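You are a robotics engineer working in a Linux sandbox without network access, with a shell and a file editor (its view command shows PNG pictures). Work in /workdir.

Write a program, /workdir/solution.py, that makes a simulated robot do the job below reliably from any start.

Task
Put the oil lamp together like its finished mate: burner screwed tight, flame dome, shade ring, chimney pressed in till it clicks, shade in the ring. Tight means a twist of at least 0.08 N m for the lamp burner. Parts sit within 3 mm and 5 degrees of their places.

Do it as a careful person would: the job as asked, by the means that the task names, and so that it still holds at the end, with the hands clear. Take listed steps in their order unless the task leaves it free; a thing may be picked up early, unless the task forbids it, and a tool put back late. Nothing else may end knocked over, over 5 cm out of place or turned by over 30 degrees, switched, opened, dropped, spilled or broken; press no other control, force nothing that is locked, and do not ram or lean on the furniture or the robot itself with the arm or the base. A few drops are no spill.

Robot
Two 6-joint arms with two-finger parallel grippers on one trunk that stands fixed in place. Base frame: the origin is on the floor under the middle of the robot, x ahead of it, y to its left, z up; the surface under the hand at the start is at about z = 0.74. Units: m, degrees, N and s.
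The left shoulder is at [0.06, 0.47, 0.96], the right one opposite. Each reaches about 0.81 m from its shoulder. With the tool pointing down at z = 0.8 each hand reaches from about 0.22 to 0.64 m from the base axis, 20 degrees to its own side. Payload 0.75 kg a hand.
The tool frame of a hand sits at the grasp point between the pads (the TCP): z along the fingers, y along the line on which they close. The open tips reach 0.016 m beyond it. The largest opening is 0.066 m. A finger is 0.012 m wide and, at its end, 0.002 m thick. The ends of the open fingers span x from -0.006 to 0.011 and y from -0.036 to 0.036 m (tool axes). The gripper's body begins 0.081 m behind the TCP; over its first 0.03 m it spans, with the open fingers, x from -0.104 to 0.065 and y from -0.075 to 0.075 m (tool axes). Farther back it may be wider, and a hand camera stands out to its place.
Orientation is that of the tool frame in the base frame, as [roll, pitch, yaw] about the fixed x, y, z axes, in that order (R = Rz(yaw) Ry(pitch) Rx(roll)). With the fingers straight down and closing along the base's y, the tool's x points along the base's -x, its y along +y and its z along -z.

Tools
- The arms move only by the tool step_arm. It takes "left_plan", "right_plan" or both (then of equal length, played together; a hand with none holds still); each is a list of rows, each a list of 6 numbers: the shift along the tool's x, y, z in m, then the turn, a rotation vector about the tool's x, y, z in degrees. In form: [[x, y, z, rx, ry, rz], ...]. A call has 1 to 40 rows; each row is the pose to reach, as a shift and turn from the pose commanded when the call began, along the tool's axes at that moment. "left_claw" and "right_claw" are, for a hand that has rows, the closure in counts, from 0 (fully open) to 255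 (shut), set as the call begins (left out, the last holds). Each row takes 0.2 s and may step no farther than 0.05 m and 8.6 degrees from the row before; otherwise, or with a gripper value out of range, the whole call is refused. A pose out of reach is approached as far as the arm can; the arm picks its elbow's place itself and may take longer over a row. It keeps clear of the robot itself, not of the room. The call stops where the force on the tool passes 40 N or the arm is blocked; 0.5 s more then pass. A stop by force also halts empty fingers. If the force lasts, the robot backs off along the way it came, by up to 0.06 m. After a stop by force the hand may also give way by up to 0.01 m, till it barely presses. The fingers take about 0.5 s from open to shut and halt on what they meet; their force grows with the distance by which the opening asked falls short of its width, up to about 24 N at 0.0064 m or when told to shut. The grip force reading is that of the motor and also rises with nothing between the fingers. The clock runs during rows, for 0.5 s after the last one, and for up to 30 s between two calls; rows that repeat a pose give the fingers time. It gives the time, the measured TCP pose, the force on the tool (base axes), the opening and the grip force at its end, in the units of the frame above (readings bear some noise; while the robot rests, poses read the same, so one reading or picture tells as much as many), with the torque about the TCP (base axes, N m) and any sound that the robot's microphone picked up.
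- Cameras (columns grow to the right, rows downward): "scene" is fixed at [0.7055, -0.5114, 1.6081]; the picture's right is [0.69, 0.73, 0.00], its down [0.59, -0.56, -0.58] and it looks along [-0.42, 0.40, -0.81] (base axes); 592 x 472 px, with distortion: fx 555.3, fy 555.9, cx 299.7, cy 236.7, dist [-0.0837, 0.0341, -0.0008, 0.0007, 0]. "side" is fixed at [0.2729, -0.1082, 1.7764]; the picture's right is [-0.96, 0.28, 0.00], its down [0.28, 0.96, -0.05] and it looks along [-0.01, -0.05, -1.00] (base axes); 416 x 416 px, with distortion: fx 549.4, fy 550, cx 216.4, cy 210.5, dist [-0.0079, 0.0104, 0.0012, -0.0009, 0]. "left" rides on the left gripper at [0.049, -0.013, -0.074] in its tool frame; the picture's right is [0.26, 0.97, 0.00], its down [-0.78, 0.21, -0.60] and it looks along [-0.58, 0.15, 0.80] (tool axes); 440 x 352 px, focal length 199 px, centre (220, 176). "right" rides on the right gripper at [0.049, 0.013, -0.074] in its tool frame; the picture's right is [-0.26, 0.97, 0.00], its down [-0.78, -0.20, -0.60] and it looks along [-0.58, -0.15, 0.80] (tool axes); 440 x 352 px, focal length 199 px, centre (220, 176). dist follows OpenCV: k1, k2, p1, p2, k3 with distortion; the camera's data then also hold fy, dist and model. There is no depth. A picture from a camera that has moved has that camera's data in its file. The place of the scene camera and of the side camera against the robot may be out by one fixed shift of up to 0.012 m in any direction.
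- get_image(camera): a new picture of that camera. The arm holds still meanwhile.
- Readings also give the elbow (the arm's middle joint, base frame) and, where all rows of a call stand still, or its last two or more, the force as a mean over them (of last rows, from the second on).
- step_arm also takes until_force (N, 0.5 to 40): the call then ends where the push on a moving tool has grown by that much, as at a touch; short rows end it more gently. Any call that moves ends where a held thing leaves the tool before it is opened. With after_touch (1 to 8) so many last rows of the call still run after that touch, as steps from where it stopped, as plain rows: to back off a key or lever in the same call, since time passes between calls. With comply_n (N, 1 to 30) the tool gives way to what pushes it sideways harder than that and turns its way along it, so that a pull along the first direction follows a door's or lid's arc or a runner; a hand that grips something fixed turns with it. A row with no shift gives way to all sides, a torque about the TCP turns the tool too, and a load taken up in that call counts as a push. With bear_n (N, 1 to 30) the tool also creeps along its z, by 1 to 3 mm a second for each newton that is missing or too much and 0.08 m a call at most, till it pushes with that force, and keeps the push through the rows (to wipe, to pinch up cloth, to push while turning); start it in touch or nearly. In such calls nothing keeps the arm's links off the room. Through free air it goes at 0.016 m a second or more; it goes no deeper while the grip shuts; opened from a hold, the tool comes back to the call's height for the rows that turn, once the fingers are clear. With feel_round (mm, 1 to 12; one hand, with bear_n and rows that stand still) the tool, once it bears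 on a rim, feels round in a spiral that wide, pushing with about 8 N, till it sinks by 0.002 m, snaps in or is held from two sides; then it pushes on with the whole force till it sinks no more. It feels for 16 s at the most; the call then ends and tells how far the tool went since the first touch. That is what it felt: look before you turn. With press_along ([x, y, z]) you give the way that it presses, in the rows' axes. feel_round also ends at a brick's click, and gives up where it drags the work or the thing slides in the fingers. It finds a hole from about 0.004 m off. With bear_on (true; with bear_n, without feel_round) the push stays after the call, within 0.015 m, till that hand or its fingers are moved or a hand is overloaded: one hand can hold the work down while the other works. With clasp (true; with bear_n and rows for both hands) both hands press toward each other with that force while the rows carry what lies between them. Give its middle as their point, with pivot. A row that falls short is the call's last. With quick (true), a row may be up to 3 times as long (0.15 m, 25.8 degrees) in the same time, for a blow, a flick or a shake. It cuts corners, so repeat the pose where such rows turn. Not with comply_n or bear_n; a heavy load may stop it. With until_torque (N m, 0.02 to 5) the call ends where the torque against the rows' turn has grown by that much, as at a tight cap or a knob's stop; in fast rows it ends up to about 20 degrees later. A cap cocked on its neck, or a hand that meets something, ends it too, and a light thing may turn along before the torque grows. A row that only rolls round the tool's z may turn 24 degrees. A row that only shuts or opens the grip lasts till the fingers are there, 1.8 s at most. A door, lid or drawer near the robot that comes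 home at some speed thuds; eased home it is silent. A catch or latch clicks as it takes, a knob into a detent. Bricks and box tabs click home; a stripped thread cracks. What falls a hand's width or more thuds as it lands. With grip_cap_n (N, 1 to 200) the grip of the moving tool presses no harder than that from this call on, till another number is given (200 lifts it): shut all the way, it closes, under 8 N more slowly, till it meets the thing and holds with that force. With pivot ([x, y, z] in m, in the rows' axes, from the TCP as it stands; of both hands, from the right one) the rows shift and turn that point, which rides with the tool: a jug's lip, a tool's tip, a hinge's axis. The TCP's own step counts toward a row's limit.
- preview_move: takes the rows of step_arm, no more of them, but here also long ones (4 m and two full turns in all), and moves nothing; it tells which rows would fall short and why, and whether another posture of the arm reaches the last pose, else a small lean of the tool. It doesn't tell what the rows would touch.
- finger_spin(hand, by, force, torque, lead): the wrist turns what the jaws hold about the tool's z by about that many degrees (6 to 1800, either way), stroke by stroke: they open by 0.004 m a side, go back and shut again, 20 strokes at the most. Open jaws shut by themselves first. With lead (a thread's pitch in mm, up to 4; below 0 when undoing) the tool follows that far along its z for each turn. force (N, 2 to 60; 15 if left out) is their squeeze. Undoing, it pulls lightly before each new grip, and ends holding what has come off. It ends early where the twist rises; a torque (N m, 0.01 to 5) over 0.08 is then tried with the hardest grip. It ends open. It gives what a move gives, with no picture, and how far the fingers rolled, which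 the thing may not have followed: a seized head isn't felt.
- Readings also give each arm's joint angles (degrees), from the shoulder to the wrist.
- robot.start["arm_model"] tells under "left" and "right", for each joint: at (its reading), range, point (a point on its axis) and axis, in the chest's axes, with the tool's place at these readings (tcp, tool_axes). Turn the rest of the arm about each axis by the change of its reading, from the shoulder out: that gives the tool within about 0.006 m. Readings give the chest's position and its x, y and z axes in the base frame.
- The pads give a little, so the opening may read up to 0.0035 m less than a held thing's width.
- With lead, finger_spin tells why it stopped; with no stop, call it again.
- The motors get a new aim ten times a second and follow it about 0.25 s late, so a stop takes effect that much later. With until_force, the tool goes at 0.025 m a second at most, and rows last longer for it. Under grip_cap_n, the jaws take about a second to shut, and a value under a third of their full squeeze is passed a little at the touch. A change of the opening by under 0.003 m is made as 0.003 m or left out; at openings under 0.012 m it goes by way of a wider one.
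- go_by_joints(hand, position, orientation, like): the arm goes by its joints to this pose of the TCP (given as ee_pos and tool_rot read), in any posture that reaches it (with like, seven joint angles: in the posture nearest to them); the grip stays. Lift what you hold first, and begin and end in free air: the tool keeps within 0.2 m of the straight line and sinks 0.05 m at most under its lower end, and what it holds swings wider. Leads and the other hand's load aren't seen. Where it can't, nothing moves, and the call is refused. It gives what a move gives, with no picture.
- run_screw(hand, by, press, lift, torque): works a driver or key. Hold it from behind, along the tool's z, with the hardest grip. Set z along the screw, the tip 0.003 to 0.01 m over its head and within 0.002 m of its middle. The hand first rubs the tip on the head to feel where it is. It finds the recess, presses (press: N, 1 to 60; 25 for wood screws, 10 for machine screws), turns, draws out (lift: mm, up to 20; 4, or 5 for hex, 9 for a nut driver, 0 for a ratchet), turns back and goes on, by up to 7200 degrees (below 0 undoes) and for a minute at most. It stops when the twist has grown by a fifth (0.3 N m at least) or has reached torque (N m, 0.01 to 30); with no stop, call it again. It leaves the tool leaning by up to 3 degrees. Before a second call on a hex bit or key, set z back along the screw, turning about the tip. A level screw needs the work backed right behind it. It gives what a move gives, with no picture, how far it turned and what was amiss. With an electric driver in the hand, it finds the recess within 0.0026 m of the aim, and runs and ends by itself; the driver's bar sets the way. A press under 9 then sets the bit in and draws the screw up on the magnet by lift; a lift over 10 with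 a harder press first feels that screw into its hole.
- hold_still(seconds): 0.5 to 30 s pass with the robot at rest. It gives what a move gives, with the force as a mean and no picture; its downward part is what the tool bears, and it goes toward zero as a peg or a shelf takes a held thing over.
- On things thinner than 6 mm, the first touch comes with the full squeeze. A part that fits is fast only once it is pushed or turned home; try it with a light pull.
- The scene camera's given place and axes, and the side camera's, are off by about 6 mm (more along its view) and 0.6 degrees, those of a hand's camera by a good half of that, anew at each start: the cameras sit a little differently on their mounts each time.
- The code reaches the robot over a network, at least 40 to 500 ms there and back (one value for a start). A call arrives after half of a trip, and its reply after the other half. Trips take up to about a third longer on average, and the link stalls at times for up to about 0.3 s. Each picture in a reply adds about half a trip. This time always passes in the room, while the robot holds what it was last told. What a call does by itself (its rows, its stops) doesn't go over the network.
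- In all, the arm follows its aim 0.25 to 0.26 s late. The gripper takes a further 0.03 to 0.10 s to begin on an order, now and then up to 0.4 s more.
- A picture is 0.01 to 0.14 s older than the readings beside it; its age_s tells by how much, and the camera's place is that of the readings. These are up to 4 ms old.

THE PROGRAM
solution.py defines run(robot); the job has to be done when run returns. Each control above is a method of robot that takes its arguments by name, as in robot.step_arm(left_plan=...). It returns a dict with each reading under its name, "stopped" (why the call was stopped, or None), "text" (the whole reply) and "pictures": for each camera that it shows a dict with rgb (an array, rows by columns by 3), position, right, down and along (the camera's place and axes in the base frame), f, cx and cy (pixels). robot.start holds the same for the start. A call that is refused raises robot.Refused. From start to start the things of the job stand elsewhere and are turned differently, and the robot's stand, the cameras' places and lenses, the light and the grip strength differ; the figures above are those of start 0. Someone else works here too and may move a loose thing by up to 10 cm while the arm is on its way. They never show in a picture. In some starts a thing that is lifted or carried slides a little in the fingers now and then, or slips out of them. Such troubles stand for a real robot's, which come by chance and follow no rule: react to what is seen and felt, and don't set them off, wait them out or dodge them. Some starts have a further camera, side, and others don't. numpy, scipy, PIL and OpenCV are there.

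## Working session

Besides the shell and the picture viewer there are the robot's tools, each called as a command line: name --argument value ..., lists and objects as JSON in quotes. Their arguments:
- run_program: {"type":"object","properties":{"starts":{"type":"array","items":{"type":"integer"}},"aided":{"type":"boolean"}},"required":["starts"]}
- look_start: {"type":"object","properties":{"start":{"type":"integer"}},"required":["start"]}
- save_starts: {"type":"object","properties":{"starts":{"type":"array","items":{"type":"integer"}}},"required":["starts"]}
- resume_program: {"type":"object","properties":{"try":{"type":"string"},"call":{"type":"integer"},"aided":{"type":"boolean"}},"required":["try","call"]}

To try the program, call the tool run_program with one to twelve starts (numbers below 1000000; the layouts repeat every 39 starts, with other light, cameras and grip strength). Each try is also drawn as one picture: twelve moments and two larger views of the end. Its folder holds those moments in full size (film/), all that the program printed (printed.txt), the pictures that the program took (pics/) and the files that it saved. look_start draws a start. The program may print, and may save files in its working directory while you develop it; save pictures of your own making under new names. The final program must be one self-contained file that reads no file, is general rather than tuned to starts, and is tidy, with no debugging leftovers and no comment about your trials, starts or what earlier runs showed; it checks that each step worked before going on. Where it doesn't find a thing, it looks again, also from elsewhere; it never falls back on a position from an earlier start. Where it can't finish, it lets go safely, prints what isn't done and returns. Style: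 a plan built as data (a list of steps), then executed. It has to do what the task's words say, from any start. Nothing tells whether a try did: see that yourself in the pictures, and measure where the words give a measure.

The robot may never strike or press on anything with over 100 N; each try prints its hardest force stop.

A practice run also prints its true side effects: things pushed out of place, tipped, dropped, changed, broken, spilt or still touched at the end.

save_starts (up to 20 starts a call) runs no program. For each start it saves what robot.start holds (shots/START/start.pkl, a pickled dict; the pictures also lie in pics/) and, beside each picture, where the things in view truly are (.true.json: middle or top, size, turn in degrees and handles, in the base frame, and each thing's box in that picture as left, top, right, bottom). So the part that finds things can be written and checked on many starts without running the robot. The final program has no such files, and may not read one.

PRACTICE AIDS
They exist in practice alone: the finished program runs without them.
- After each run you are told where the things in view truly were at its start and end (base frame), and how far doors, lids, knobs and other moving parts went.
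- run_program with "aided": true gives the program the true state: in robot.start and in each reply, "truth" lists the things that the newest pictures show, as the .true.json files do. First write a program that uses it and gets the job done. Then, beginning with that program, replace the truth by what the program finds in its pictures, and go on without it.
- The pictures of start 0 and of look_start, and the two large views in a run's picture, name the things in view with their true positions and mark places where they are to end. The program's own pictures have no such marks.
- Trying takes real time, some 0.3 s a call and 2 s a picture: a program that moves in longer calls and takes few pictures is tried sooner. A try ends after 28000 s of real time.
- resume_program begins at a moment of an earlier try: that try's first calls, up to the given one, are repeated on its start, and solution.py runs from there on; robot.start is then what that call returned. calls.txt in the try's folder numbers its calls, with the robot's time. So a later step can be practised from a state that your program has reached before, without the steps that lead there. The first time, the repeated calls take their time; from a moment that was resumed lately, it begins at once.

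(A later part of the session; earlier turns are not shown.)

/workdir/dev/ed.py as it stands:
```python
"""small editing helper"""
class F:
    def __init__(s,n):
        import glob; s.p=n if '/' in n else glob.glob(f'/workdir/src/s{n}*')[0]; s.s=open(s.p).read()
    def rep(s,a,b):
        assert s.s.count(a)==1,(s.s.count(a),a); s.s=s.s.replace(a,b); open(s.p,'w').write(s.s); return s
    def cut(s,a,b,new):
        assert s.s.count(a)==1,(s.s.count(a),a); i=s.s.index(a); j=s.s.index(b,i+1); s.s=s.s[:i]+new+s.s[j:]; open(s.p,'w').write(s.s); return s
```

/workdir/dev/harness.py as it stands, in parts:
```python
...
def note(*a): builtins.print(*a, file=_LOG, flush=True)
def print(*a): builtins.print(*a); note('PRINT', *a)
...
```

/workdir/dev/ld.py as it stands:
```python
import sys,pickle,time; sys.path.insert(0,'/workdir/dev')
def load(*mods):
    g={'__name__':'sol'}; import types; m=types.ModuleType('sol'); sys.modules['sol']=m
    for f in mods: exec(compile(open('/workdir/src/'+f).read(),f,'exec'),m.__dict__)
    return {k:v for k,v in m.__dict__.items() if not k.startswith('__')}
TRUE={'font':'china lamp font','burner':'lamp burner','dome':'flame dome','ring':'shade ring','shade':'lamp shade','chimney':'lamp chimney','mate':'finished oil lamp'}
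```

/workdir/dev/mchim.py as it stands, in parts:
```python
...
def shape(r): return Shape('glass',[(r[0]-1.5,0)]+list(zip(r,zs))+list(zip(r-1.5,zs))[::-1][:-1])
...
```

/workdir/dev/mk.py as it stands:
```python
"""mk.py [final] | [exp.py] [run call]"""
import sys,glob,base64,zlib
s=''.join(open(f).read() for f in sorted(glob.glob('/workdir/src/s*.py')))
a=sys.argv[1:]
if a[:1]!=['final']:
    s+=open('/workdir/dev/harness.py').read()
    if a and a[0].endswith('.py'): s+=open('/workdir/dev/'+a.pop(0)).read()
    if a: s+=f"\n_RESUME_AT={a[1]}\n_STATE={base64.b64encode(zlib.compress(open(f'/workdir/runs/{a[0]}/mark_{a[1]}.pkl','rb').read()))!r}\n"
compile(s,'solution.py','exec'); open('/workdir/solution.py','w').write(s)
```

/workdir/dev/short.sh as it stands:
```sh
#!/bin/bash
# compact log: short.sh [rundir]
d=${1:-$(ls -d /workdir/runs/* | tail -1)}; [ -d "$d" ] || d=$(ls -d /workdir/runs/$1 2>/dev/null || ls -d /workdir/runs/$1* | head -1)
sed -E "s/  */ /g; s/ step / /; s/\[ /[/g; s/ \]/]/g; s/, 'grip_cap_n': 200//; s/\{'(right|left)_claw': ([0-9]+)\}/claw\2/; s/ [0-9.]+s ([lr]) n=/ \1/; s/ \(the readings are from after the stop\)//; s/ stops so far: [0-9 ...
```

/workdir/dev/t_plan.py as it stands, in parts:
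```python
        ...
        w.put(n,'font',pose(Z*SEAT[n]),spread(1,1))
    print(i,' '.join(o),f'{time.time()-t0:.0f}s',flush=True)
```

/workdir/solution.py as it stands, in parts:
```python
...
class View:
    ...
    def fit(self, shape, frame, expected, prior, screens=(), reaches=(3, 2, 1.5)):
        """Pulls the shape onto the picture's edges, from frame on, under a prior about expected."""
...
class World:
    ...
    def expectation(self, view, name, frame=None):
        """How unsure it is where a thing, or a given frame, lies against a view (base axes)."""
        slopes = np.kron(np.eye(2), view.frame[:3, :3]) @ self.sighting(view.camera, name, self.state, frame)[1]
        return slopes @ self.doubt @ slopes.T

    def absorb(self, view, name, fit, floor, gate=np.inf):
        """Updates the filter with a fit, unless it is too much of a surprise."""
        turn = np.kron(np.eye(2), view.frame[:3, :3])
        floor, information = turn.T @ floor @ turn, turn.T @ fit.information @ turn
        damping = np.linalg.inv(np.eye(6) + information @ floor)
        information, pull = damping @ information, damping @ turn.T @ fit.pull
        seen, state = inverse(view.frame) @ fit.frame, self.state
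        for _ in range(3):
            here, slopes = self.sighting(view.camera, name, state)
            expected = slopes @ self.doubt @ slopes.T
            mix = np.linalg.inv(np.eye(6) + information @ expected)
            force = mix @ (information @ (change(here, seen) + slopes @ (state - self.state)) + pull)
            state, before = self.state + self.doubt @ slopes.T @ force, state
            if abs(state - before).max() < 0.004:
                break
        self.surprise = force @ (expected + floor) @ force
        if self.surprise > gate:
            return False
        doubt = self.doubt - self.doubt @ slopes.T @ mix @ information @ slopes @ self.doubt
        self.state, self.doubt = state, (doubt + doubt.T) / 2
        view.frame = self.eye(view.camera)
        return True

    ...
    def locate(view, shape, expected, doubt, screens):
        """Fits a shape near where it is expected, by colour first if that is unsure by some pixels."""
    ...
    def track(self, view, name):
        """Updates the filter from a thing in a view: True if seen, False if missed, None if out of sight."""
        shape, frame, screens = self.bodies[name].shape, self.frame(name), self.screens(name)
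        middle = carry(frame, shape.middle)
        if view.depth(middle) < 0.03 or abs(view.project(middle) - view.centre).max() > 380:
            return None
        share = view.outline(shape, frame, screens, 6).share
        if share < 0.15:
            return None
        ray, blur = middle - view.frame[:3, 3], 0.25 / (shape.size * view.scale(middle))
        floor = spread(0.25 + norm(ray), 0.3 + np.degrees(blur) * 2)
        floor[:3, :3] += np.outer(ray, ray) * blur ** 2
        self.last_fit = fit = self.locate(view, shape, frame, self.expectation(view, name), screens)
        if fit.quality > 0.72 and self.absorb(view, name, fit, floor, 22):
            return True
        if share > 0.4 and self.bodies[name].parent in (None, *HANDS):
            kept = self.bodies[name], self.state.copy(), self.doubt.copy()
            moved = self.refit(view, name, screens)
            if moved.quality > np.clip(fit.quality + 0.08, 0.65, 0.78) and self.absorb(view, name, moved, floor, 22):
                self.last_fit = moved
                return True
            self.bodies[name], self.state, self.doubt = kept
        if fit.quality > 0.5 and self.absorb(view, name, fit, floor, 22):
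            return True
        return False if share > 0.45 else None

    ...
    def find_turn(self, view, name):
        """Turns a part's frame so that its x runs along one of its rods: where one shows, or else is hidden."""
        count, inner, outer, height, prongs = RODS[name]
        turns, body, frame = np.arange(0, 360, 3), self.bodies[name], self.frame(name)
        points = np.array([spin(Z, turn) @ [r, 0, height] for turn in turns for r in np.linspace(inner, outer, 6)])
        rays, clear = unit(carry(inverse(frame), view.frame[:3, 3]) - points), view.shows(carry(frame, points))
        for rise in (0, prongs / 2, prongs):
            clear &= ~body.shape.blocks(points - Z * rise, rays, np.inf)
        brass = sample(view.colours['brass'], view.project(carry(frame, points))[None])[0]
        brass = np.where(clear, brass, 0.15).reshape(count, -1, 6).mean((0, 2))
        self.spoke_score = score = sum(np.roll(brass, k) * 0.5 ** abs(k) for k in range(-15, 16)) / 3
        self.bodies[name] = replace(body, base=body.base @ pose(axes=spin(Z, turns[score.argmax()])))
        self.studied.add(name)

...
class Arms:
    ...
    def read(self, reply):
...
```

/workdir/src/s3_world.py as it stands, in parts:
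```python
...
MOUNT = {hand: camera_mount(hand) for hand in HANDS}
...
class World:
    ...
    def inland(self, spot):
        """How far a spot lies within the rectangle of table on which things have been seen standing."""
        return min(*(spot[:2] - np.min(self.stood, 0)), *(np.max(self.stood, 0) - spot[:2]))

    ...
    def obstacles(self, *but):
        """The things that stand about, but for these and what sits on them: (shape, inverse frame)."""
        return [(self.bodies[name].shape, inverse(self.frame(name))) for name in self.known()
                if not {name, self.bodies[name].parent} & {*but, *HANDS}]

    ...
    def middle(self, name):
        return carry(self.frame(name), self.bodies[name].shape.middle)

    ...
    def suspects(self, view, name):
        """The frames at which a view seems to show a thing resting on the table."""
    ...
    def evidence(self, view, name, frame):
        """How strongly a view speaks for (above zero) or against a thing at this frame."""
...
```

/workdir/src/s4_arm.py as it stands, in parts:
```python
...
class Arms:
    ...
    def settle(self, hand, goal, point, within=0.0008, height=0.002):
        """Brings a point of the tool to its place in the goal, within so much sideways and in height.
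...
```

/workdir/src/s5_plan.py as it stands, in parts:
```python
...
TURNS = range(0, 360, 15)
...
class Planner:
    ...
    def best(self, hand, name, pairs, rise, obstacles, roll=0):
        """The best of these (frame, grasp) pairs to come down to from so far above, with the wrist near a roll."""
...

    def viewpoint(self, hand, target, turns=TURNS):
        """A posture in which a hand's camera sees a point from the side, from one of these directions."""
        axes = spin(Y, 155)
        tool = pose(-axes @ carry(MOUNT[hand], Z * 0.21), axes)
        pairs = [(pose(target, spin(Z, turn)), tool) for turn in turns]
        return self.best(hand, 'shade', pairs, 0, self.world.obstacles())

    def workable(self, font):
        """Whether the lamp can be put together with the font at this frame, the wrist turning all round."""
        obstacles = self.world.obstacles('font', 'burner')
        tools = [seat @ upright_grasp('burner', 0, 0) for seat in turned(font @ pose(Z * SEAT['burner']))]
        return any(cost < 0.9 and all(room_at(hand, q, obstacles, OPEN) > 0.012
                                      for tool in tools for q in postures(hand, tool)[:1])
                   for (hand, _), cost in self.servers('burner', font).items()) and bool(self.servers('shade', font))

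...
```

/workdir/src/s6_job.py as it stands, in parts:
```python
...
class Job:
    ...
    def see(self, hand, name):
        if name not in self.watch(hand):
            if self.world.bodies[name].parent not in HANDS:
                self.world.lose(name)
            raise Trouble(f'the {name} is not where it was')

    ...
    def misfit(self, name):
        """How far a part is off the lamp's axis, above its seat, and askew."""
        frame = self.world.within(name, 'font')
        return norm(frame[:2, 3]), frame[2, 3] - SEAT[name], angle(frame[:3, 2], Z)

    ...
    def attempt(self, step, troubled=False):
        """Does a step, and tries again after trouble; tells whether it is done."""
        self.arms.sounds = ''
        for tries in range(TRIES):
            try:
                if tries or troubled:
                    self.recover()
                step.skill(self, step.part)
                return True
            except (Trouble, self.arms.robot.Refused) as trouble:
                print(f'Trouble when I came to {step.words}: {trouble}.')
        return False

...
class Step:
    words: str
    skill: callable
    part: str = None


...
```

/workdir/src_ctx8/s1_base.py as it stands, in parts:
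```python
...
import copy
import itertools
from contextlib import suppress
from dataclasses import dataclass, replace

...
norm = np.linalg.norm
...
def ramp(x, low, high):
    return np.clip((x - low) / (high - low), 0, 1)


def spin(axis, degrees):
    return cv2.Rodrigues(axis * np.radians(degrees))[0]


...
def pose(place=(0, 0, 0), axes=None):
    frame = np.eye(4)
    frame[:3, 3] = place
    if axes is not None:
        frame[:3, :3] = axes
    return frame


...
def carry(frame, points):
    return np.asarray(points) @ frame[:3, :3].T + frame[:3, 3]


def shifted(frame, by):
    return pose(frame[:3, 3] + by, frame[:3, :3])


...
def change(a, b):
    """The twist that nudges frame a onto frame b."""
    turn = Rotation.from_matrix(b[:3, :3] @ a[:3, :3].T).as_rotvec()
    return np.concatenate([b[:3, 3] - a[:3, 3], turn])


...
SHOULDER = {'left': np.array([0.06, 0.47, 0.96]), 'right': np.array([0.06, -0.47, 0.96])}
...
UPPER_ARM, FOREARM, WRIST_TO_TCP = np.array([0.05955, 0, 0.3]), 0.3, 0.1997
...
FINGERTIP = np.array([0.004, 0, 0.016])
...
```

```bash
cd /workdir; dev/short.sh 043_start12 | grep -E 'truth|True|PRINT|>> |stopped' | tail -n +6 | cut -c1-190; dev/short.sh 043_start12 | grep -B8 -m1 'blocked' | cut -c1-170; echo ==30;  dev/short.sh 043_start30 | grep -B9 -A3 'leaves the reach' | cut -c1-200
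```

```text
search ring ['scene','side'] True [0.84 0.84] ([0.554,0.136,0.744],0) true tilt 0 
search chimney ['scene','side'] True [0.64 0.63 0.16] ([0.458,-0.134,0.761],98) true tilt 97 
fingers left True [-0.03 0.71 4.66]
anchor left True [-0.84 -0.04 -0.1 0.99 -0.14 0.14]
fingers right True [-1.59 -3.66 3.95]
anchor right True [0.63 0.31 0.02 -1.75 -0.1 -4.06]
>> pick burner ('right',0.5,0,[55.0,31.0,91.0,0.0,58.0,-5.0])
fingers right True [-1.62 -3.76 4.]
>> pick burner ('right',0.41,0,[55.0,31.0,91.0,-0.0,58.0,-8.0])
 truth burner [672.5 9.2 23.] yaw 108.0 tilt 124 ;
 truth burner [722. -105.9 29.] yaw 79.0 tilt 123 ;
PRINT Trouble when I came to screw the burner tight: the burner is not between the fingers.
>> recover
search burner ['right'] True [0.14] ([0.531,0.114,0.761],114) true tilt 0 [(0.14,115)]
fingers left True [-0.04 0.68 4.79]
PRINT Trouble when I came to screw the burner tight: the burner is not where it was.
>> recover
PRINT Trouble when I came to screw the burner tight: could not find the burner.
>> recover
PRINT Trouble when I came to screw the burner tight: could not find the burner.
>> recover
PRINT Trouble when I came to screw the burner tight: could not find the burner.
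>> recover
search burner ['scene','side','left'] True [0.11 -0. -0.] ([0.178,-0.562,0.76],0) true tilt 0 [(0.11,0),(-0.0,115),(-0.0,115),(-0.02,50),(-0.03,115),(-0.03,115)]
PRINT Trouble when I came to screw the burner tight: the burner is not where it was.
>> recover
#163 r9 [280.5 -574.2 856.2] g66.0 the right wrist leant on something,up to 18 N stops so far: 1 stopped in row 4 (right hand): the arm was blocked
PRINT Trouble when I came to screw the burner tight: the right arm was stopped: stopped in row 4 (right hand): the arm was blocked
>> recover
#165 r9 [281.7 -574.2 862.4] g66.0 the right wrist leant on something,up to 13 N stops so far: 2 stopped in row 4 (right hand): the arm was blocked
PRINT Trouble when I came to put everything down: the right arm was stopped: stopped in row 4 (right hand): the arm was blocked
>> recover
PRINT Not done: screw the burner tight; set the flame dome on the burner.
#158 look right | err
#159 r3 claw0 [245.7 -477.5 839.6] g66.0
#160 r17 [283.9 -576.4 841.8] g66.0 the right wrist leant on something,up to 5 N
#161 look right | err
search burner ['right','scene','side','right'] False [-0.14 -0.29 -0.32] true tilt 0 [(-0.14,115),(-0.29,50),(-0.32,50),(-0.33,0),(-0.36,50),(-0.37,115)]
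PRINT Trouble when I came to screw the burner tight: the burner is not where it was.
>> recover
#162 r3 claw0 [284.1 -574.9 842.] g66.0 the right wrist leant on something,up to 18 N
#163 r9 [280.5 -574.2 856.2] g66.0 the right wrist leant on something,up to 18 N stops so far: 1 stopped in row 4 (right hand): the arm was blocked
==30
#303 l8 [302.2 38.1 790.6] g42.0
 settle [0.03 0.41 1.] [0.07 0.08 0.1] q [66. 54. 60. -15. 84. -38.]
#304 look left ri:0.77/0.5/0 do:0.55/1.0/0 ch:0.89/0.9/0 | err do[4.7 1.4 -0.6]t90.0/90 ri[5. 0.9 0.6] ch[4.5 2.1 0.4]
#305 l8 [302.2 38.1 762.5] g42.0
 settle [0.27 0.83 0.29] [0.09 0. 0.46] q [66. 56. 60. -15. 81. -38.]
#306 look left ri:0.75/0.3/2 do!:0.49/1.0/-1 ch:0.88/0.5/1 | err ri[4.8 1. 0.6] ch[4.6 2.2 0.4]
#307 look scene fo:0.55/1.0/0 ms:0.73/0.9/0 ma:0.95/1.0/0 ri:0.92/0.5/0 bu:0.96/0.9/0 ch:0.80/0.7/2 | err fo[4.4 1.3 0.] ri[4.9 1. 0.6] bu[3.6 1. 0.8]t0.1/0 ch[6.5 2.1 0.4]
#308 look side fo:0.88/1.0/1 sh:0.95/1.0/1 ri:0.99/1.0/1 bu:0.99/1.0/0 ch:0.97/0.5/2 | err fo[4.3 1.2 0.] ri[4.9 1.1 0.6] sh[3.4 2.1 0.6] bu[3.6 0.9 0.8]t0.1/0 ch[5.6 2. 0.4]
search dome ['left','scene','side'] True [0.56 0.21 0.07] ([0.306,0.039,0.752],90) true tilt 90 [(0.56,90),(0.21,90),(0.07,90),(0.05,90),(0.05,90),(0.05,90)]
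PRINT Trouble when I came to set the flame dome on the burner: a straight move leaves the reach of the arm.
>> recover
#310 l3 claw31 [302.2 38.2 760.6] g58.0
#311 l10 [301.9 37.4 809.6] g58.0
```

```bash
cd /workdir; ls runs/043_start12/film | tail -5; python3 -c "
import cv2,glob
fs=sorted(glob.glob('runs/043_start12/film/*'))
im=cv2.imread(fs[-1]); print(fs[-1],im.shape)
ps=sorted(glob.glob('runs/043_start12/pics/*scene.png'),key=lambda s:int(s.split('/')[-1].split('_')[0]))
b=cv2.imread(ps[-1]); h=472
cv2.imwrite('out/g.png',cv2.hconcat([cv2.resize(im,(int(im.shape[1]*h/im.shape[0]),h)),cv2.resize(b,(int(b.shape[1]*h/b.shape[0]),h))]))"
```

```text
07_400s.png
08_526s.png
09_578s.png
10_641s.png
11_717s.png
runs/043_start12/film/11_717s.png (400, 640, 3)
```

View /workdir/out/g.png

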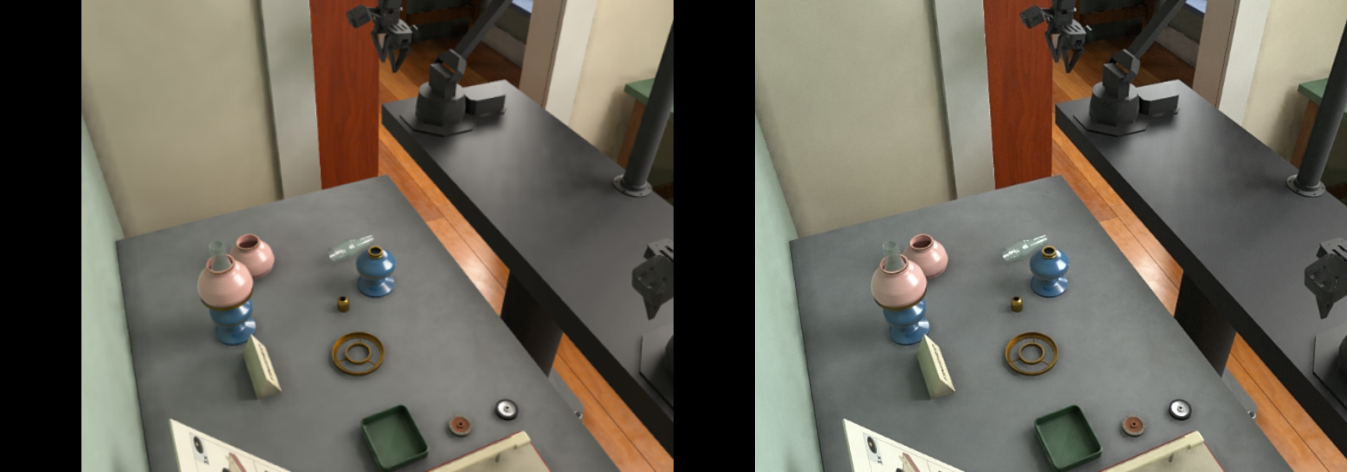

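```bash
cd /workdir; grep -l 'leant' runs/03[1-7]*/log.txt runs/04*/log.txt; cd dev; cat > /tmp/p3.py <<'EOF'
from ed import F
f=F('3')
f.cut("    def search(self, name, views, earlier=()):","        self.options = options\n        support",'''    def oddness(self, name, frame):
        """What it counts against a thing that was seen before to have toppled, or to lie far out."""
        if name not in self.bodies:
            return 0
        return 0.12 * (name in self.upset and frame[2, 2] < 0.9) + 0.25 * ramp(-self.inland(frame[:3, 3]), 0.06, 0.16)

    def search(self, name, views, earlier=()):
        """Looks for a thing all over the table, in new views and earlier ones, and enters it if it is found."""
        every = [*views, *earlier]
        options = [(sum(self.evidence(view, name, frame) for view in every) - self.oddness(name, frame), frame)
                   for view in every for frame in self.suspects(view, name)]
''')
f=F('5')
f.rep('''        pairs = [(pose(target, spin(Z, turn)), tool) for turn in turns]
''','''        frames = [pose(target, spin(Z, turn)) for turn in turns]
        pairs = [(frame, tool) for frame in frames if abs(carry(frame @ tool, -Z * WRIST_TO_TCP)[1]) < SHOULDER['left'][1]]
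''')
f=F('6')
f.rep('''            before = world.middle(name)
            self.arms.settle(hand, shifted(world.frame(name) @ grasp, Z * rise), FINGERTIP, within, height)
            self.see(hand, name)
            if norm(world.middle(name) - before) > 0.012:
''','''            before = world.frame(name) @ grasp
            self.arms.settle(hand, shifted(before, Z * rise), FINGERTIP, within, height)
            self.see(hand, name)
            twist = change(before, world.frame(name) @ grasp)
            if norm(twist[:3]) > 0.012 or norm(twist[3:]) > 0.3:
''')
EOF
PYTHONPATH=. python3 /tmp/p3.py; cd ..; grep -h 'inspect' runs/037*/log.txt | head -3; sed -n '/^def lay\b/p;/def rested/,/def mount/p' src/s3_world.py | head -5
```

```text
runs/043_start12/log.txt
>> inspect shade
  inspected burner[0.14 0.04 0.04] dome[ 0.14 -0.16  0.06] ring[ 0.09 -0.18  0.31] chimney[0.07 0.02 0.09] shade[0.73 0.32 0.3 ]
>> inspect shade
    def rested(self, name, frame):
        """The frame, as near to this one as can be, in which a thing rests on the table."""
        shape = SHAPES[name.replace('mate', 'font')]
        lean = min(self.rests(name), key=lambda lean: abs(lean - angle(frame[:3, 2], Z)))
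        heading = heading_of(frame[:3, 2] if lean % 180 else frame[:3, 0])
```

```bash
cd /workdir/dev; sed -i "s/^    print(i,' '.join(o),f'{time.time()-t0:.0f}s',flush=True)/    vp=cheapest(p.viewpoint(h,carry(w.frame('font'),Z*0.13)) for h in HANDS); print(i,' '.join(o),f'vp{vp.cost:.1f} {time.time()-t0:.0f}s',flush=True)/" t_plan.py; (OMP_NUM_THREADS=1 python3 t_plan.py "range(0,39,2)" > ../out/p0.txt 2>&1 & OMP_NUM_THREADS=1 python3 t_plan.py "range(1,39,2)" > ../out/p1.txt 2>&1; wait); cat ../out/p0.txt ../out/p1.txt | sort -n | sed -E 's/\[ ?([0-9.]+) +(-?[0-9.]+) *\]/@/g; s/\(([0-9.]+)\)/=\1/g' | cut -c1-150 | awk '{print}' | grep -E 'STUCK|\?|vpinf|vp[1-9]|Error' ; cat ../out/p0.txt ../out/p1.txt | wc -l; cat ../out/p0.txt ../out/p1.txt | grep -o 'vp[0-9.inf]*' | sort | uniq -c | tr '\n' ' '
```

```text
39
     25 vp0.1      14 vp0.2 
```

```bash
cd /workdir/dev; cat > /tmp/p4.py <<'EOF'
from ed import F
f=F('3')
f.rep('''        self.surprise = force @ (expected + floor) @ force
        if self.surprise > gate:
''','''        if force @ (expected + floor) @ force > gate:
''')
f.rep("        self.last_fit = fit = self.locate(","        fit = self.locate(")
f.rep("                self.last_fit = moved\n","")
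f.s=f.s.replace("        self.options = options\n","")
f.rep("        self.spoke_score = score =","        score =")
m=F('/workdir/dev/mk.py')
m.rep("    s+=open('/workdir/dev/harness.py').read()\n",'''    for x,y in (("        if force @ (expected + floor) @ force > gate:","        self.surprise = force @ (expected + floor) @ force\\n        if self.surprise > gate:"),
                ("        fit = self.locate(view, shape, frame, self.expectation(view, name), screens)\\n        if fit.quality > 0.72","        self.last_fit = fit = self.locate(view, shape, frame, self.expectation(view, name), screens)\\n        if fit.quality > 0.72"),
                ("self.absorb(view, name, moved, floor, 22):\\n","self.absorb(view, name, moved, floor, 22):\\n                self.last_fit = moved\\n"),
                ("        support, frame = max(","        self.options = options\\n        support, frame = max("),
                ("        quality, frame = max(","        self.options = options\\n        quality, frame = max("),
                ("        score = sum(np.roll(brass","        self.spoke_score = score = sum(np.roll(brass")):
        assert s.count(x)==1,x; s=s.replace(x,y)
    s+=open('/workdir/dev/harness.py').read()
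''')
EOF
PYTHONPATH=. python3 /tmp/p4.py; cd ..; python3 dev/mk.py && python3 dev/mk.py final; awk 'length>120{print FILENAME": "FNR": "length": "$0}' src/*.py; python3 -m pyflakes solution.py 2>&1 | head; python3 - <<'EOF'
import re,ast
s=open('/workdir/solution.py').read(); t=ast.parse(s)
names=[n.name for n in ast.walk(t) if isinstance(n,(ast.FunctionDef,ast.ClassDef))]
for n in t.body:
    if isinstance(n,ast.Assign):
        for x in ast.walk(n.targets[0]):
            if isinstance(x,ast.Name): names.append(x.id)
for n in names:
    if len(re.findall(r'\b'+n+r'\b',s))<2: print('unused',n)
for a in set(re.findall(r'self\.(\w+)',s)):
    if len(re.findall(r'\.'+a+r'\b',s))<2 and 'def '+a not in s: print('attr once',a)
print(len(s.splitlines()))
EOF
```

```text
src/s5_plan.py: 135: 123:         pairs = [(frame, tool) for frame in frames if abs(carry(frame @ tool, -Z * WRIST_TO_TCP)[1]) < SHOULDER['left'][1]]
src/s6_job.py: 477: 123:             if name in PARTS and 'font' in world.known() and self.misfit(name)[0] < 0.006 and self.misfit(name)[1] < 0.006:
python3.13: No module named pyflakes
2004
```

```bash
cd /workdir/dev; cat > /tmp/p5.py <<'EOF'
from ed import F
f=F('5')
f.cut("    def viewpoint(self","    def workable(",'''    def viewpoint(self, hand, target, turns=TURNS):
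        """A posture between the shoulders in which a hand's camera sees a point from one of these sides."""
        axes = spin(Y, 155)
        tool = pose(-axes @ carry(MOUNT[hand], Z * 0.21), axes)
        frames, wrist = [pose(target, spin(Z, turn)) for turn in turns], carry(tool, -Z * WRIST_TO_TCP)
        pairs = [(frame, tool) for frame in frames if abs(carry(frame, wrist)[1]) < abs(SHOULDER[hand][1])]
        return self.best(hand, 'shade', pairs, 0, self.world.obstacles())

''')
f=F('6')
f.rep("self.misfit(name)[0] < 0.006 and self.misfit(name)[1] < 0.006:","max(self.misfit(name)[:2]) < 0.006:")
f.rep("    skill: callable\n","    skill: Callable\n")
f.rep('''"""Does a step, and tries again after trouble; tells whether it is done."""''','''"""Does a step, and tries again after trouble of any kind; tells whether it is done."""''')
f.rep("            except (Trouble, self.arms.robot.Refused) as trouble:\n","            except Exception as trouble:\n")
F('1').rep("import itertools\n","import itertools\nfrom collections.abc import Callable\n")
m=F('/workdir/dev/mk.py')
m.rep('''                ("        score = sum(np.roll(brass"''','''                ("            except Exception as trouble:\\n","            except Exception as trouble:\\n                if not isinstance(trouble, Trouble): note(traceback.format_exc()); builtins.print('EXC', repr(trouble))\\n"),
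                ("        score = sum(np.roll(brass"''')
EOF
PYTHONPATH=. python3 /tmp/p5.py; cd ..; python3 dev/mk.py; awk 'length>120' src/*.py; grep -l -i 'crack' runs/0[34]*/log.txt | head; grep -h -o 'heard: [a-z, ]*' runs/03[2-7]*/log.txt | sort | uniq -c; rm -rf src_ctx9; cp -r src src_ctx9
cat > dev/res.py <<'EOF'
"""res.py prefix: troubles and sounds per run"""
import sys,glob,re
for d in sorted(glob.glob(f'/workdir/runs/{sys.argv[1]}*')):
    p=open(d+'/printed.txt').read().strip().split('\n'); c=open(d+'/calls.txt').read()
    print(d.split('/')[-1],[l.split(': ',1)[-1] for l in p if 'put together' not in l])
EOF
```

```text
     36 heard: snap
      1 heard: snap stops so far
      3 heard: thud
      2 heard: thud stopped in row 
```

run_program --starts '[100,101,102,103,104,105,106,107,108,109,110,111]' --aided true

```text
start 100: the program ran to its end; ended at 536 s after 241 calls; force stops 0; side effects: none; picture: runs/044_start100/film.png
truly, at the start (base frame, m): china lamp font middle [0.427, -0.061, 0.788], turned 161.0 degrees; flame dome middle [0.319, -0.032, 0.753], turned 31.0 degrees; shade ring middle [0.313, 0.102, 0.744], turned -171.0 degrees; lamp shade middle [0.275, -0.33, 0.774], turned 84.0 degrees; lamp burner middle [0.313, -0.148, 0.76], turned 152.0 degrees; lamp chimney middle [0.393, -0.227, 0.76], turned -96.0 degrees; cracked idler wheel middle [0.348, 0.295, 0.745], turned -90.0 degrees; new idler wheel middle [0.258, 0.3, 0.745], turned -90.0 degrees; green scrap tray middle [0.463, 0.275, 0.751], turned -90.0 degrees; tent card middle [0.628, 0.05, 0.765], turned -90.0 degrees; finished oil lamp middle [0.648, -0.07, 0.851], turned -120.0 degrees; portable record player middle [0.378, 0.49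, 0.796], turned -90.0 degrees
truly, at the end (base frame, m): china lamp font middle [0.424, -0.062, 0.788], turned 158.0 degrees; flame dome middle [0.423, -0.063, 0.868], turned 29.0 degrees; shade ring middle [0.424, -0.062, 0.853], turned 158.0 degrees; lamp shade middle [0.423, -0.063, 0.885], turned 38.0 degrees; lamp chimney middle [0.424, -0.062, 0.908], turned -126.0 degrees; portable record player middle [0.378, 0.49, 0.796], turned -90.0 degrees; new idler wheel middle [0.258, 0.3, 0.745], turned -90.0 degrees; cracked idler wheel middle [0.348, 0.295, 0.745], turned -90.0 degrees; green scrap tray middle [0.463, 0.275, 0.751], turned -90.0 degrees
The lamp is put together.

start 101: the program ran to its end; ended at 549 s after 284 calls; force stops 0; side effects: none; picture: runs/044_start101/film.png
truly, at the start (base frame, m): china lamp font middle [0.372, 0.054, 0.788], turned 82.0 degrees; flame dome middle [0.37, -0.266, 0.753], turned 138.0 degrees; shade ring middle [0.519, 0.028, 0.744], turned 45.0 degrees; lamp shade middle [0.448, -0.138, 0.774], turned -128.0 degrees; lamp burner middle [0.599, -0.19, 0.76], turned -179.0 degrees; lamp chimney middle [0.519, -0.284, 0.76], turned -76.0 degrees; new idler wheel middle [0.308, 0.3, 0.745], turned -90.0 degrees; cracked idler wheel middle [0.398, 0.295, 0.745], turned -90.0 degrees; green scrap tray middle [0.513, 0.275, 0.751], turned -90.0 degrees; finished oil lamp middle [0.698, -0.07, 0.851], turned -120.0 degrees; portable record player middle [0.428, 0.49, 0.796], turned -90.0 degrees
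truly, at the end (base frame, m): china lamp font middle [0.345, 0.034, 0.788], turned 84.0 degrees; flame dome middle [0.346, 0.035, 0.868], turned -145.0 degrees; shade ring middle [0.346, 0.034, 0.853], turned 63.0 degrees; lamp shade middle [0.347, 0.036, 0.885], turned -112.0 degrees; lamp burner middle [0.35, 0.035, 0.849], turned 9.0 degrees; lamp chimney middle [0.345, 0.034, 0.908], turned -112.0 degrees; portable record player middle [0.428, 0.49, 0.796], turned -90.0 degrees; new idler wheel middle [0.308, 0.3, 0.745], turned -90.0 degrees; cracked idler wheel middle [0.398, 0.295, 0.745], turned -90.0 degrees; turntable platter middle [0.368, 0.718, 0.76], turned -90.0 degrees; green scrap tray middle [0.513, 0.275, 0.751], turned -90.0 degrees
The lamp is put together.

start 102: the program ran to its end; ended at 524 s after 279 calls; force stops 0; side effects: none; picture: runs/044_start102/film.png
truly, at the start (base frame, m): china lamp font middle [0.364, -0.155, 0.788], turned 72.0 degrees; flame dome middle [0.63, -0.314, 0.753], turned -106.0 degrees; shade ring middle [0.555, 0.043, 0.744], turned 17.0 degrees; lamp shade middle [0.45, -0.344, 0.774], turned -57.0 degrees; lamp burner middle [0.38, 0.097, 0.76], turned 124.0 degrees; lamp chimney middle [0.535, -0.109, 0.76], turned -19.0 degrees; new idler wheel middle [0.358, 0.3, 0.745], turned -90.0 degrees; cracked idler wheel middle [0.448, 0.295, 0.745], turned -90.0 degrees; green scrap tray middle [0.563, 0.275, 0.751], turned -90.0 degrees
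truly, at the end (base frame, m): china lamp font middle [0.366, -0.163, 0.788], turned 56.0 degrees; flame dome middle [0.366, -0.163, 0.868], turned -78.0 degrees; shade ring middle [0.367, -0.162, 0.853], turned -17.0 degrees; lamp shade middle [0.367, -0.161, 0.885], turned -2.0 degrees; lamp chimney middle [0.366, -0.163, 0.908], turned -87.0 degrees; new idler wheel middle [0.358, 0.3, 0.745], turned -90.0 degrees; portable record player middle [0.478, 0.49, 0.796], turned -90.0 degrees; cracked idler wheel middle [0.448, 0.295, 0.745], turned -90.0 degrees; turntable platter middle [0.418, 0.718, 0.76], turned -90.0 degrees
The lamp is put together.

start 103: the program ran to its end; ended at 426 s after 225 calls; force stops 0; side effects: none; picture: runs/044_start103/film.png
truly, at the start (base frame, m): china lamp font middle [0.458, -0.07, 0.788], turned 1.0 degrees; flame dome middle [0.408, -0.275, 0.753], turned 177.0 degrees; shade ring middle [0.546, 0.054, 0.744], turned 111.0 degrees; lamp shade middle [0.319, -0.35, 0.774], turned -94.0 degrees; lamp burner middle [0.341, 0.049, 0.76], turned -158.0 degrees; lamp chimney middle [0.273, -0.09, 0.76], turned 110.0 degrees; new idler wheel middle [0.308, 0.3, 0.745], turned -90.0 degrees; cracked idler wheel middle [0.398, 0.295, 0.745], turned -90.0 degrees; green scrap tray middle [0.513, 0.275, 0.751], turned -90.0 degrees; finished oil lamp middle [0.698, -0.07, 0.851], turned -120.0 degrees; tent card middle [0.678, 0.05, 0.765], turned -90.0 degrees
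truly, at the end (base frame, m): china lamp font middle [0.457, -0.076, 0.788], turned 6.0 degrees; flame dome middle [0.456, -0.076, 0.868], turned 57.0 degrees; shade ring middle [0.456, -0.076, 0.853], turned 117.0 degrees; lamp shade middle [0.457, -0.076, 0.885], turned -25.0 degrees; lamp burner middle [0.457, -0.08, 0.849], turned -81.0 degrees; lamp chimney middle [0.457, -0.076, 0.908], turned -55.0 degrees; portable record player middle [0.428, 0.49, 0.796], turned -90.0 degrees; new idler wheel middle [0.308, 0.3, 0.745], turned -90.0 degrees; cracked idler wheel middle [0.398, 0.295, 0.745], turned -90.0 degrees; green scrap tray middle [0.513, 0.275, 0.751], turned -90.0 degrees
The lamp is put together.

start 104: the program ran to its end; ended at 511 s after 256 calls; force stops 0; side effects: none; picture: runs/044_start104/film.png
truly, at the start (base frame, m): china lamp font middle [0.301, -0.06, 0.788], turned 67.0 degrees; flame dome middle [0.435, -0.033, 0.753], turned -13.0 degrees; shade ring middle [0.543, 0.04, 0.744], turned -61.0 degrees; lamp shade middle [0.417, -0.22, 0.774], turned 30.0 degrees; lamp burner middle [0.544, -0.168, 0.76], turned 66.0 degrees; lamp chimney middle [0.301, -0.396, 0.76], turned -124.0 degrees; new idler wheel middle [0.308, 0.3, 0.745], turned -90.0 degrees; cracked idler wheel middle [0.398, 0.295, 0.745], turned -90.0 degrees; green scrap tray middle [0.513, 0.275, 0.751], turned -90.0 degrees; finished oil lamp middle [0.698, -0.07, 0.851], turned -120.0 degrees; tent card middle [0.678, 0.05, 0.765], turned -90.0 degrees
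truly, at the end (base frame, m): china lamp font middle [0.3, -0.063, 0.788], turned 66.0 degrees; flame dome middle [0.299, -0.063, 0.868], turned -27.0 degrees; shade ring middle [0.3, -0.062, 0.853], turned -79.0 degrees; lamp shade middle [0.3, -0.062, 0.885], turned 29.0 degrees; lamp burner middle [0.298, -0.067, 0.849], turned -108.0 degrees; lamp chimney middle [0.3, -0.063, 0.908], turned -53.0 degrees; portable record player middle [0.428, 0.49, 0.796], turned -90.0 degrees; new idler wheel middle [0.308, 0.3, 0.745], turned -90.0 degrees; cracked idler wheel middle [0.398, 0.295, 0.745], turned -90.0 degrees; turntable platter middle [0.368, 0.718, 0.76], turned -90.0 degrees; green scrap tray middle [0.513, 0.275, 0.751], turned -90.0 degrees
The lamp is put together.

start 105: the program ran to its end; ended at 455 s after 237 calls; force stops 0; side effects: none; picture: runs/044_start105/film.png
truly, at the start (base frame, m): china lamp font middle [0.407, -0.128, 0.788], turned -176.0 degrees; flame dome middle [0.596, -0.079, 0.753], turned 13.0 degrees; shade ring middle [0.519, 0.125, 0.744], turned 150.0 degrees; lamp shade middle [0.393, -0.254, 0.774], turned -159.0 degrees; lamp burner middle [0.548, 0.001, 0.76], turned -134.0 degrees; lamp chimney middle [0.4, -0.023, 0.76], turned 22.0 degrees; new idler wheel middle [0.358, 0.35, 0.745], turned -90.0 degrees; cracked idler wheel middle [0.448, 0.345, 0.745], turned -90.0 degrees; green scrap tray middle [0.563, 0.325, 0.751], turned -90.0 degrees
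truly, at the end (base frame, m): china lamp font middle [0.409, -0.128, 0.788], turned 176.0 degrees; flame dome middle [0.409, -0.128, 0.868], turned 42.0 degrees; shade ring middle [0.409, -0.128, 0.853], turned 45.0 degrees; lamp shade middle [0.41, -0.128, 0.885], turned 170.0 degrees; lamp burner middle [0.411, -0.133, 0.849], turned -62.0 degrees; lamp chimney middle [0.409, -0.128, 0.908], turned 104.0 degrees; new idler wheel middle [0.358, 0.35, 0.745], turned -90.0 degrees; portable record player middle [0.478, 0.54, 0.796], turned -90.0 degrees; cracked idler wheel middle [0.448, 0.345, 0.745], turned -90.0 degrees; turntable platter middle [0.418, 0.768, 0.76], turned -90.0 degrees
The lamp is put together.

start 106: the program ran to its end; ended at 520 s after 271 calls; force stops 0; side effects: none; picture: runs/044_start106/film.png
truly, at the start (base frame, m): china lamp font middle [0.462, -0.176, 0.788], turned 166.0 degrees; flame dome middle [0.48, -0.293, 0.753], turned -133.0 degrees; shade ring middle [0.394, 0.033, 0.744], turned -147.0 degrees; lamp shade middle [0.378, -0.37, 0.774], turned -74.0 degrees; lamp burner middle [0.263, -0.143, 0.76], turned -2.0 degrees; lamp chimney middle [0.258, -0.227, 0.76], turned -19.0 degrees; new idler wheel middle [0.308, 0.2, 0.745], turned -90.0 degrees; cracked idler wheel middle [0.398, 0.195, 0.745], turned -90.0 degrees; green scrap tray middle [0.513, 0.175, 0.751], turned -90.0 degrees; portable record player middle [0.428, 0.39, 0.796], turned -90.0 degrees; tent card middle [0.678, -0.05, 0.765], turned -90.0 degrees; finished oil lamp middle [0.698, -0.17, 0.851], turned -120.0 degrees
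truly, at the end (base frame, m): china lamp font middle [0.464, -0.177, 0.788], turned 166.0 degrees; flame dome middle [0.464, -0.177, 0.868], turned 178.0 degrees; shade ring middle [0.464, -0.177, 0.853], turned -158.0 degrees; lamp shade middle [0.464, -0.178, 0.885], turned -106.0 degrees; lamp burner middle [0.461, -0.181, 0.849], turned -119.0 degrees; lamp chimney middle [0.464, -0.177, 0.908], turned -9.0 degrees; turntable platter middle [0.368, 0.618, 0.76], turned -90.0 degrees; portable record player middle [0.428, 0.39, 0.796], turned -90.0 degrees; new idler wheel middle [0.308, 0.2, 0.745], turned -90.0 degrees; cracked idler wheel middle [0.398, 0.195, 0.745], turned -90.0 degrees
Trouble when I came to set the shade in the ring: the shade has been moved.
The lamp is put together.

start 107: the program ran to its end; ended at 459 s after 249 calls; force stops 0; side effects: none; picture: runs/044_start107/film.png
truly, at the start (base frame, m): china lamp font middle [0.561, -0.28, 0.788], turned -20.0 degrees; flame dome middle [0.333, -0.475, 0.753], turned -147.0 degrees; shade ring middle [0.557, -0.033, 0.744], turned 125.0 degrees; lamp shade middle [0.398, -0.287, 0.774], turned -65.0 degrees; lamp burner middle [0.408, -0.152, 0.76], turned -73.0 degrees; lamp chimney middle [0.465, -0.447, 0.76], turned -88.0 degrees; new idler wheel middle [0.358, 0.2, 0.745], turned -90.0 degrees; cracked idler wheel middle [0.448, 0.195, 0.745], turned -90.0 degrees; green scrap tray middle [0.563, 0.175, 0.751], turned -90.0 degrees; tent card middle [0.728, -0.05, 0.765], turned -90.0 degrees
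truly, at the end (base frame, m): china lamp font middle [0.557, -0.302, 0.788], turned -39.0 degrees; flame dome middle [0.557, -0.302, 0.868], turned 112.0 degrees; shade ring middle [0.557, -0.302, 0.853], turned 92.0 degrees; lamp shade middle [0.557, -0.303, 0.885], turned -28.0 degrees; lamp burner middle [0.558, -0.307, 0.849], turned -74.0 degrees; lamp chimney middle [0.557, -0.302, 0.908], turned 35.0 degrees; turntable platter middle [0.418, 0.618, 0.76], turned -90.0 degrees; portable record player middle [0.478, 0.39, 0.796], turned -90.0 degrees; new idler wheel middle [0.358, 0.2, 0.745], turned -90.0 degrees
Trouble when I came to press the chimney in till it clicks: the chimney is not between the fingers.
Trouble when I came to press the chimney in till it clicks: the chimney is not between the fingers.
The lamp is put together.

start 108: the program ran to its end; ended at 600 s after 333 calls; force stops 0; side effects: none; picture: runs/044_start108/film.png
truly, at the start (base frame, m): china lamp font middle [0.446, -0.174, 0.788], turned -148.0 degrees; flame dome middle [0.268, 0.017, 0.753], turned -40.0 degrees; shade ring middle [0.425, -0.013, 0.744], turned 174.0 degrees; lamp shade middle [0.326, -0.319, 0.774], turned 140.0 degrees; lamp burner middle [0.295, 0.123, 0.76], turned 95.0 degrees; lamp chimney middle [0.3, -0.081, 0.76], turned -159.0 degrees; cracked idler wheel middle [0.348, 0.345, 0.745], turned -90.0 degrees; green scrap tray middle [0.463, 0.325, 0.751], turned -90.0 degrees; new idler wheel middle [0.258, 0.35, 0.745], turned -90.0 degrees; finished oil lamp middle [0.648, -0.02, 0.851], turned -120.0 degrees; tent card middle [0.628, 0.1, 0.765], turned -90.0 degrees
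truly, at the end (base frame, m): china lamp font middle [0.445, -0.171, 0.788], turned -157.0 degrees; flame dome middle [0.445, -0.171, 0.868], turned -121.0 degrees; shade ring middle [0.446, -0.171, 0.853], turned 140.0 degrees; lamp shade middle [0.446, -0.17, 0.885], turned 111.0 degrees; lamp burner middle [0.441, -0.168, 0.849], turned 140.0 degrees; lamp chimney middle [0.445, -0.171, 0.908], turned 21.0 degrees; new idler wheel middle [0.258, 0.35, 0.745], turned -90.0 degrees; portable record player middle [0.378, 0.54, 0.796], turned -90.0 degrees; cracked idler wheel middle [0.348, 0.345, 0.745], turned -90.0 degrees; green scrap tray middle [0.463, 0.325, 0.751], turned -90.0 degrees
Trouble when I came to screw the burner tight: the burner is not between the fingers.
Trouble when I came to set the shade ring on the burner: the ring is not between the fingers.
The lamp is put together.

start 109: the program ran to its end; ended at 516 s after 266 calls; force stops 0; side effects: none; picture: runs/044_start109/film.png
truly, at the start (base frame, m): china lamp font middle [0.533, -0.071, 0.788], turned 28.0 degrees; flame dome middle [0.472, -0.218, 0.753], turned 84.0 degrees; shade ring middle [0.447, 0.134, 0.744], turned -43.0 degrees; lamp shade middle [0.673, -0.326, 0.774], turned 84.0 degrees; lamp burner middle [0.399, -0.163, 0.76], turned -70.0 degrees; lamp chimney middle [0.385, -0.006, 0.76], turned 177.0 degrees; new idler wheel middle [0.358, 0.3, 0.745], turned -90.0 degrees; cracked idler wheel middle [0.448, 0.295, 0.745], turned -90.0 degrees; green scrap tray middle [0.563, 0.275, 0.751], turned -90.0 degrees
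truly, at the end (base frame, m): china lamp font middle [0.487, -0.341, 0.788], turned 19.0 degrees; flame dome middle [0.487, -0.341, 0.868], turned -81.0 degrees; shade ring middle [0.488, -0.341, 0.853], turned -106.0 degrees; lamp shade middle [0.489, -0.341, 0.885], turned 84.0 degrees; lamp burner middle [0.489, -0.346, 0.849], turned -65.0 degrees; lamp chimney middle [0.487, -0.341, 0.908], turned -58.0 degrees; new idler wheel middle [0.358, 0.3, 0.745], turned -90.0 degrees; portable record player middle [0.478, 0.49, 0.796], turned -90.0 degrees; cracked idler wheel middle [0.448, 0.295, 0.745], turned -90.0 degrees; turntable platter middle [0.418, 0.718, 0.76], turned -90.0 degrees
Trouble when I came to clear the hands and check the lamp: the shade is not where it was.
The lamp is put together.

start 110: the program ran to its end; ended at 626 s after 323 calls; force stops 0; side effects: none; picture: runs/044_start110/film.png
truly, at the start (base frame, m): china lamp font middle [0.594, 0.043, 0.788], turned -121.0 degrees; flame dome middle [0.513, -0.083, 0.753], turned 37.0 degrees; shade ring middle [0.434, 0.07, 0.744], turned 168.0 degrees; lamp shade middle [0.482, -0.219, 0.774], turned -127.0 degrees; lamp burner middle [0.515, 0.217, 0.76], turned -18.0 degrees; lamp chimney middle [0.652, -0.254, 0.76], turned -57.0 degrees; new idler wheel middle [0.408, 0.4, 0.745], turned -90.0 degrees; cracked idler wheel middle [0.498, 0.395, 0.745], turned -90.0 degrees; green scrap tray middle [0.613, 0.375, 0.751], turned -90.0 degrees
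truly, at the end (base frame, m): china lamp font middle [0.376, 0.238, 0.788], turned 167.0 degrees; flame dome middle [0.376, 0.238, 0.868], turned 85.0 degrees; shade ring middle [0.377, 0.238, 0.853], turned -163.0 degrees; lamp shade middle [0.377, 0.237, 0.885], turned -81.0 degrees; lamp chimney middle [0.376, 0.238, 0.908], turned -165.0 degrees; new idler wheel middle [0.408, 0.4, 0.745], turned -90.0 degrees; cracked idler wheel middle [0.498, 0.395, 0.745], turned -90.0 degrees; portable record player middle [0.528, 0.59, 0.796], turned -90.0 degrees
Trouble when I came to press the chimney in till it clicks: the chimney is not where it was.
The lamp is put together.

start 111: the program ran to its end; ended at 456 s after 265 calls; force stops 0; side effects: none; picture: runs/044_start111/film.png
truly, at the start (base frame, m): china lamp font middle [0.536, -0.161, 0.788], turned -13.0 degrees; flame dome middle [0.432, 0.03, 0.753], turned -173.0 degrees; shade ring middle [0.528, 0.077, 0.744], turned 93.0 degrees; lamp shade middle [0.61, -0.312, 0.774], turned 149.0 degrees; lamp burner middle [0.42, -0.071, 0.76], turned 20.0 degrees; lamp chimney middle [0.649, -0.024, 0.76], turned -36.0 degrees; new idler wheel middle [0.408, 0.25, 0.745], turned -90.0 degrees; cracked idler wheel middle [0.498, 0.245, 0.745], turned -90.0 degrees; green scrap tray middle [0.613, 0.225, 0.751], turned -90.0 degrees; portable record player middle [0.528, 0.44, 0.796], turned -90.0 degrees
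truly, at the end (base frame, m): china lamp font middle [0.444, -0.222, 0.788], turned -23.0 degrees; flame dome middle [0.444, -0.223, 0.868], turned 73.0 degrees; shade ring middle [0.444, -0.223, 0.853], turned 26.0 degrees; lamp shade middle [0.445, -0.221, 0.885], turned 164.0 degrees; lamp burner middle [0.449, -0.22, 0.849], turned 30.0 degrees; lamp chimney middle [0.444, -0.222, 0.908], turned 175.0 degrees; portable record player middle [0.528, 0.44, 0.796], turned -90.0 degrees; new idler wheel middle [0.408, 0.25, 0.745], turned -90.0 degrees
Trouble when I came to set the flame dome on the burner: the dome has turned in the fingers.
The lamp is put together.
```

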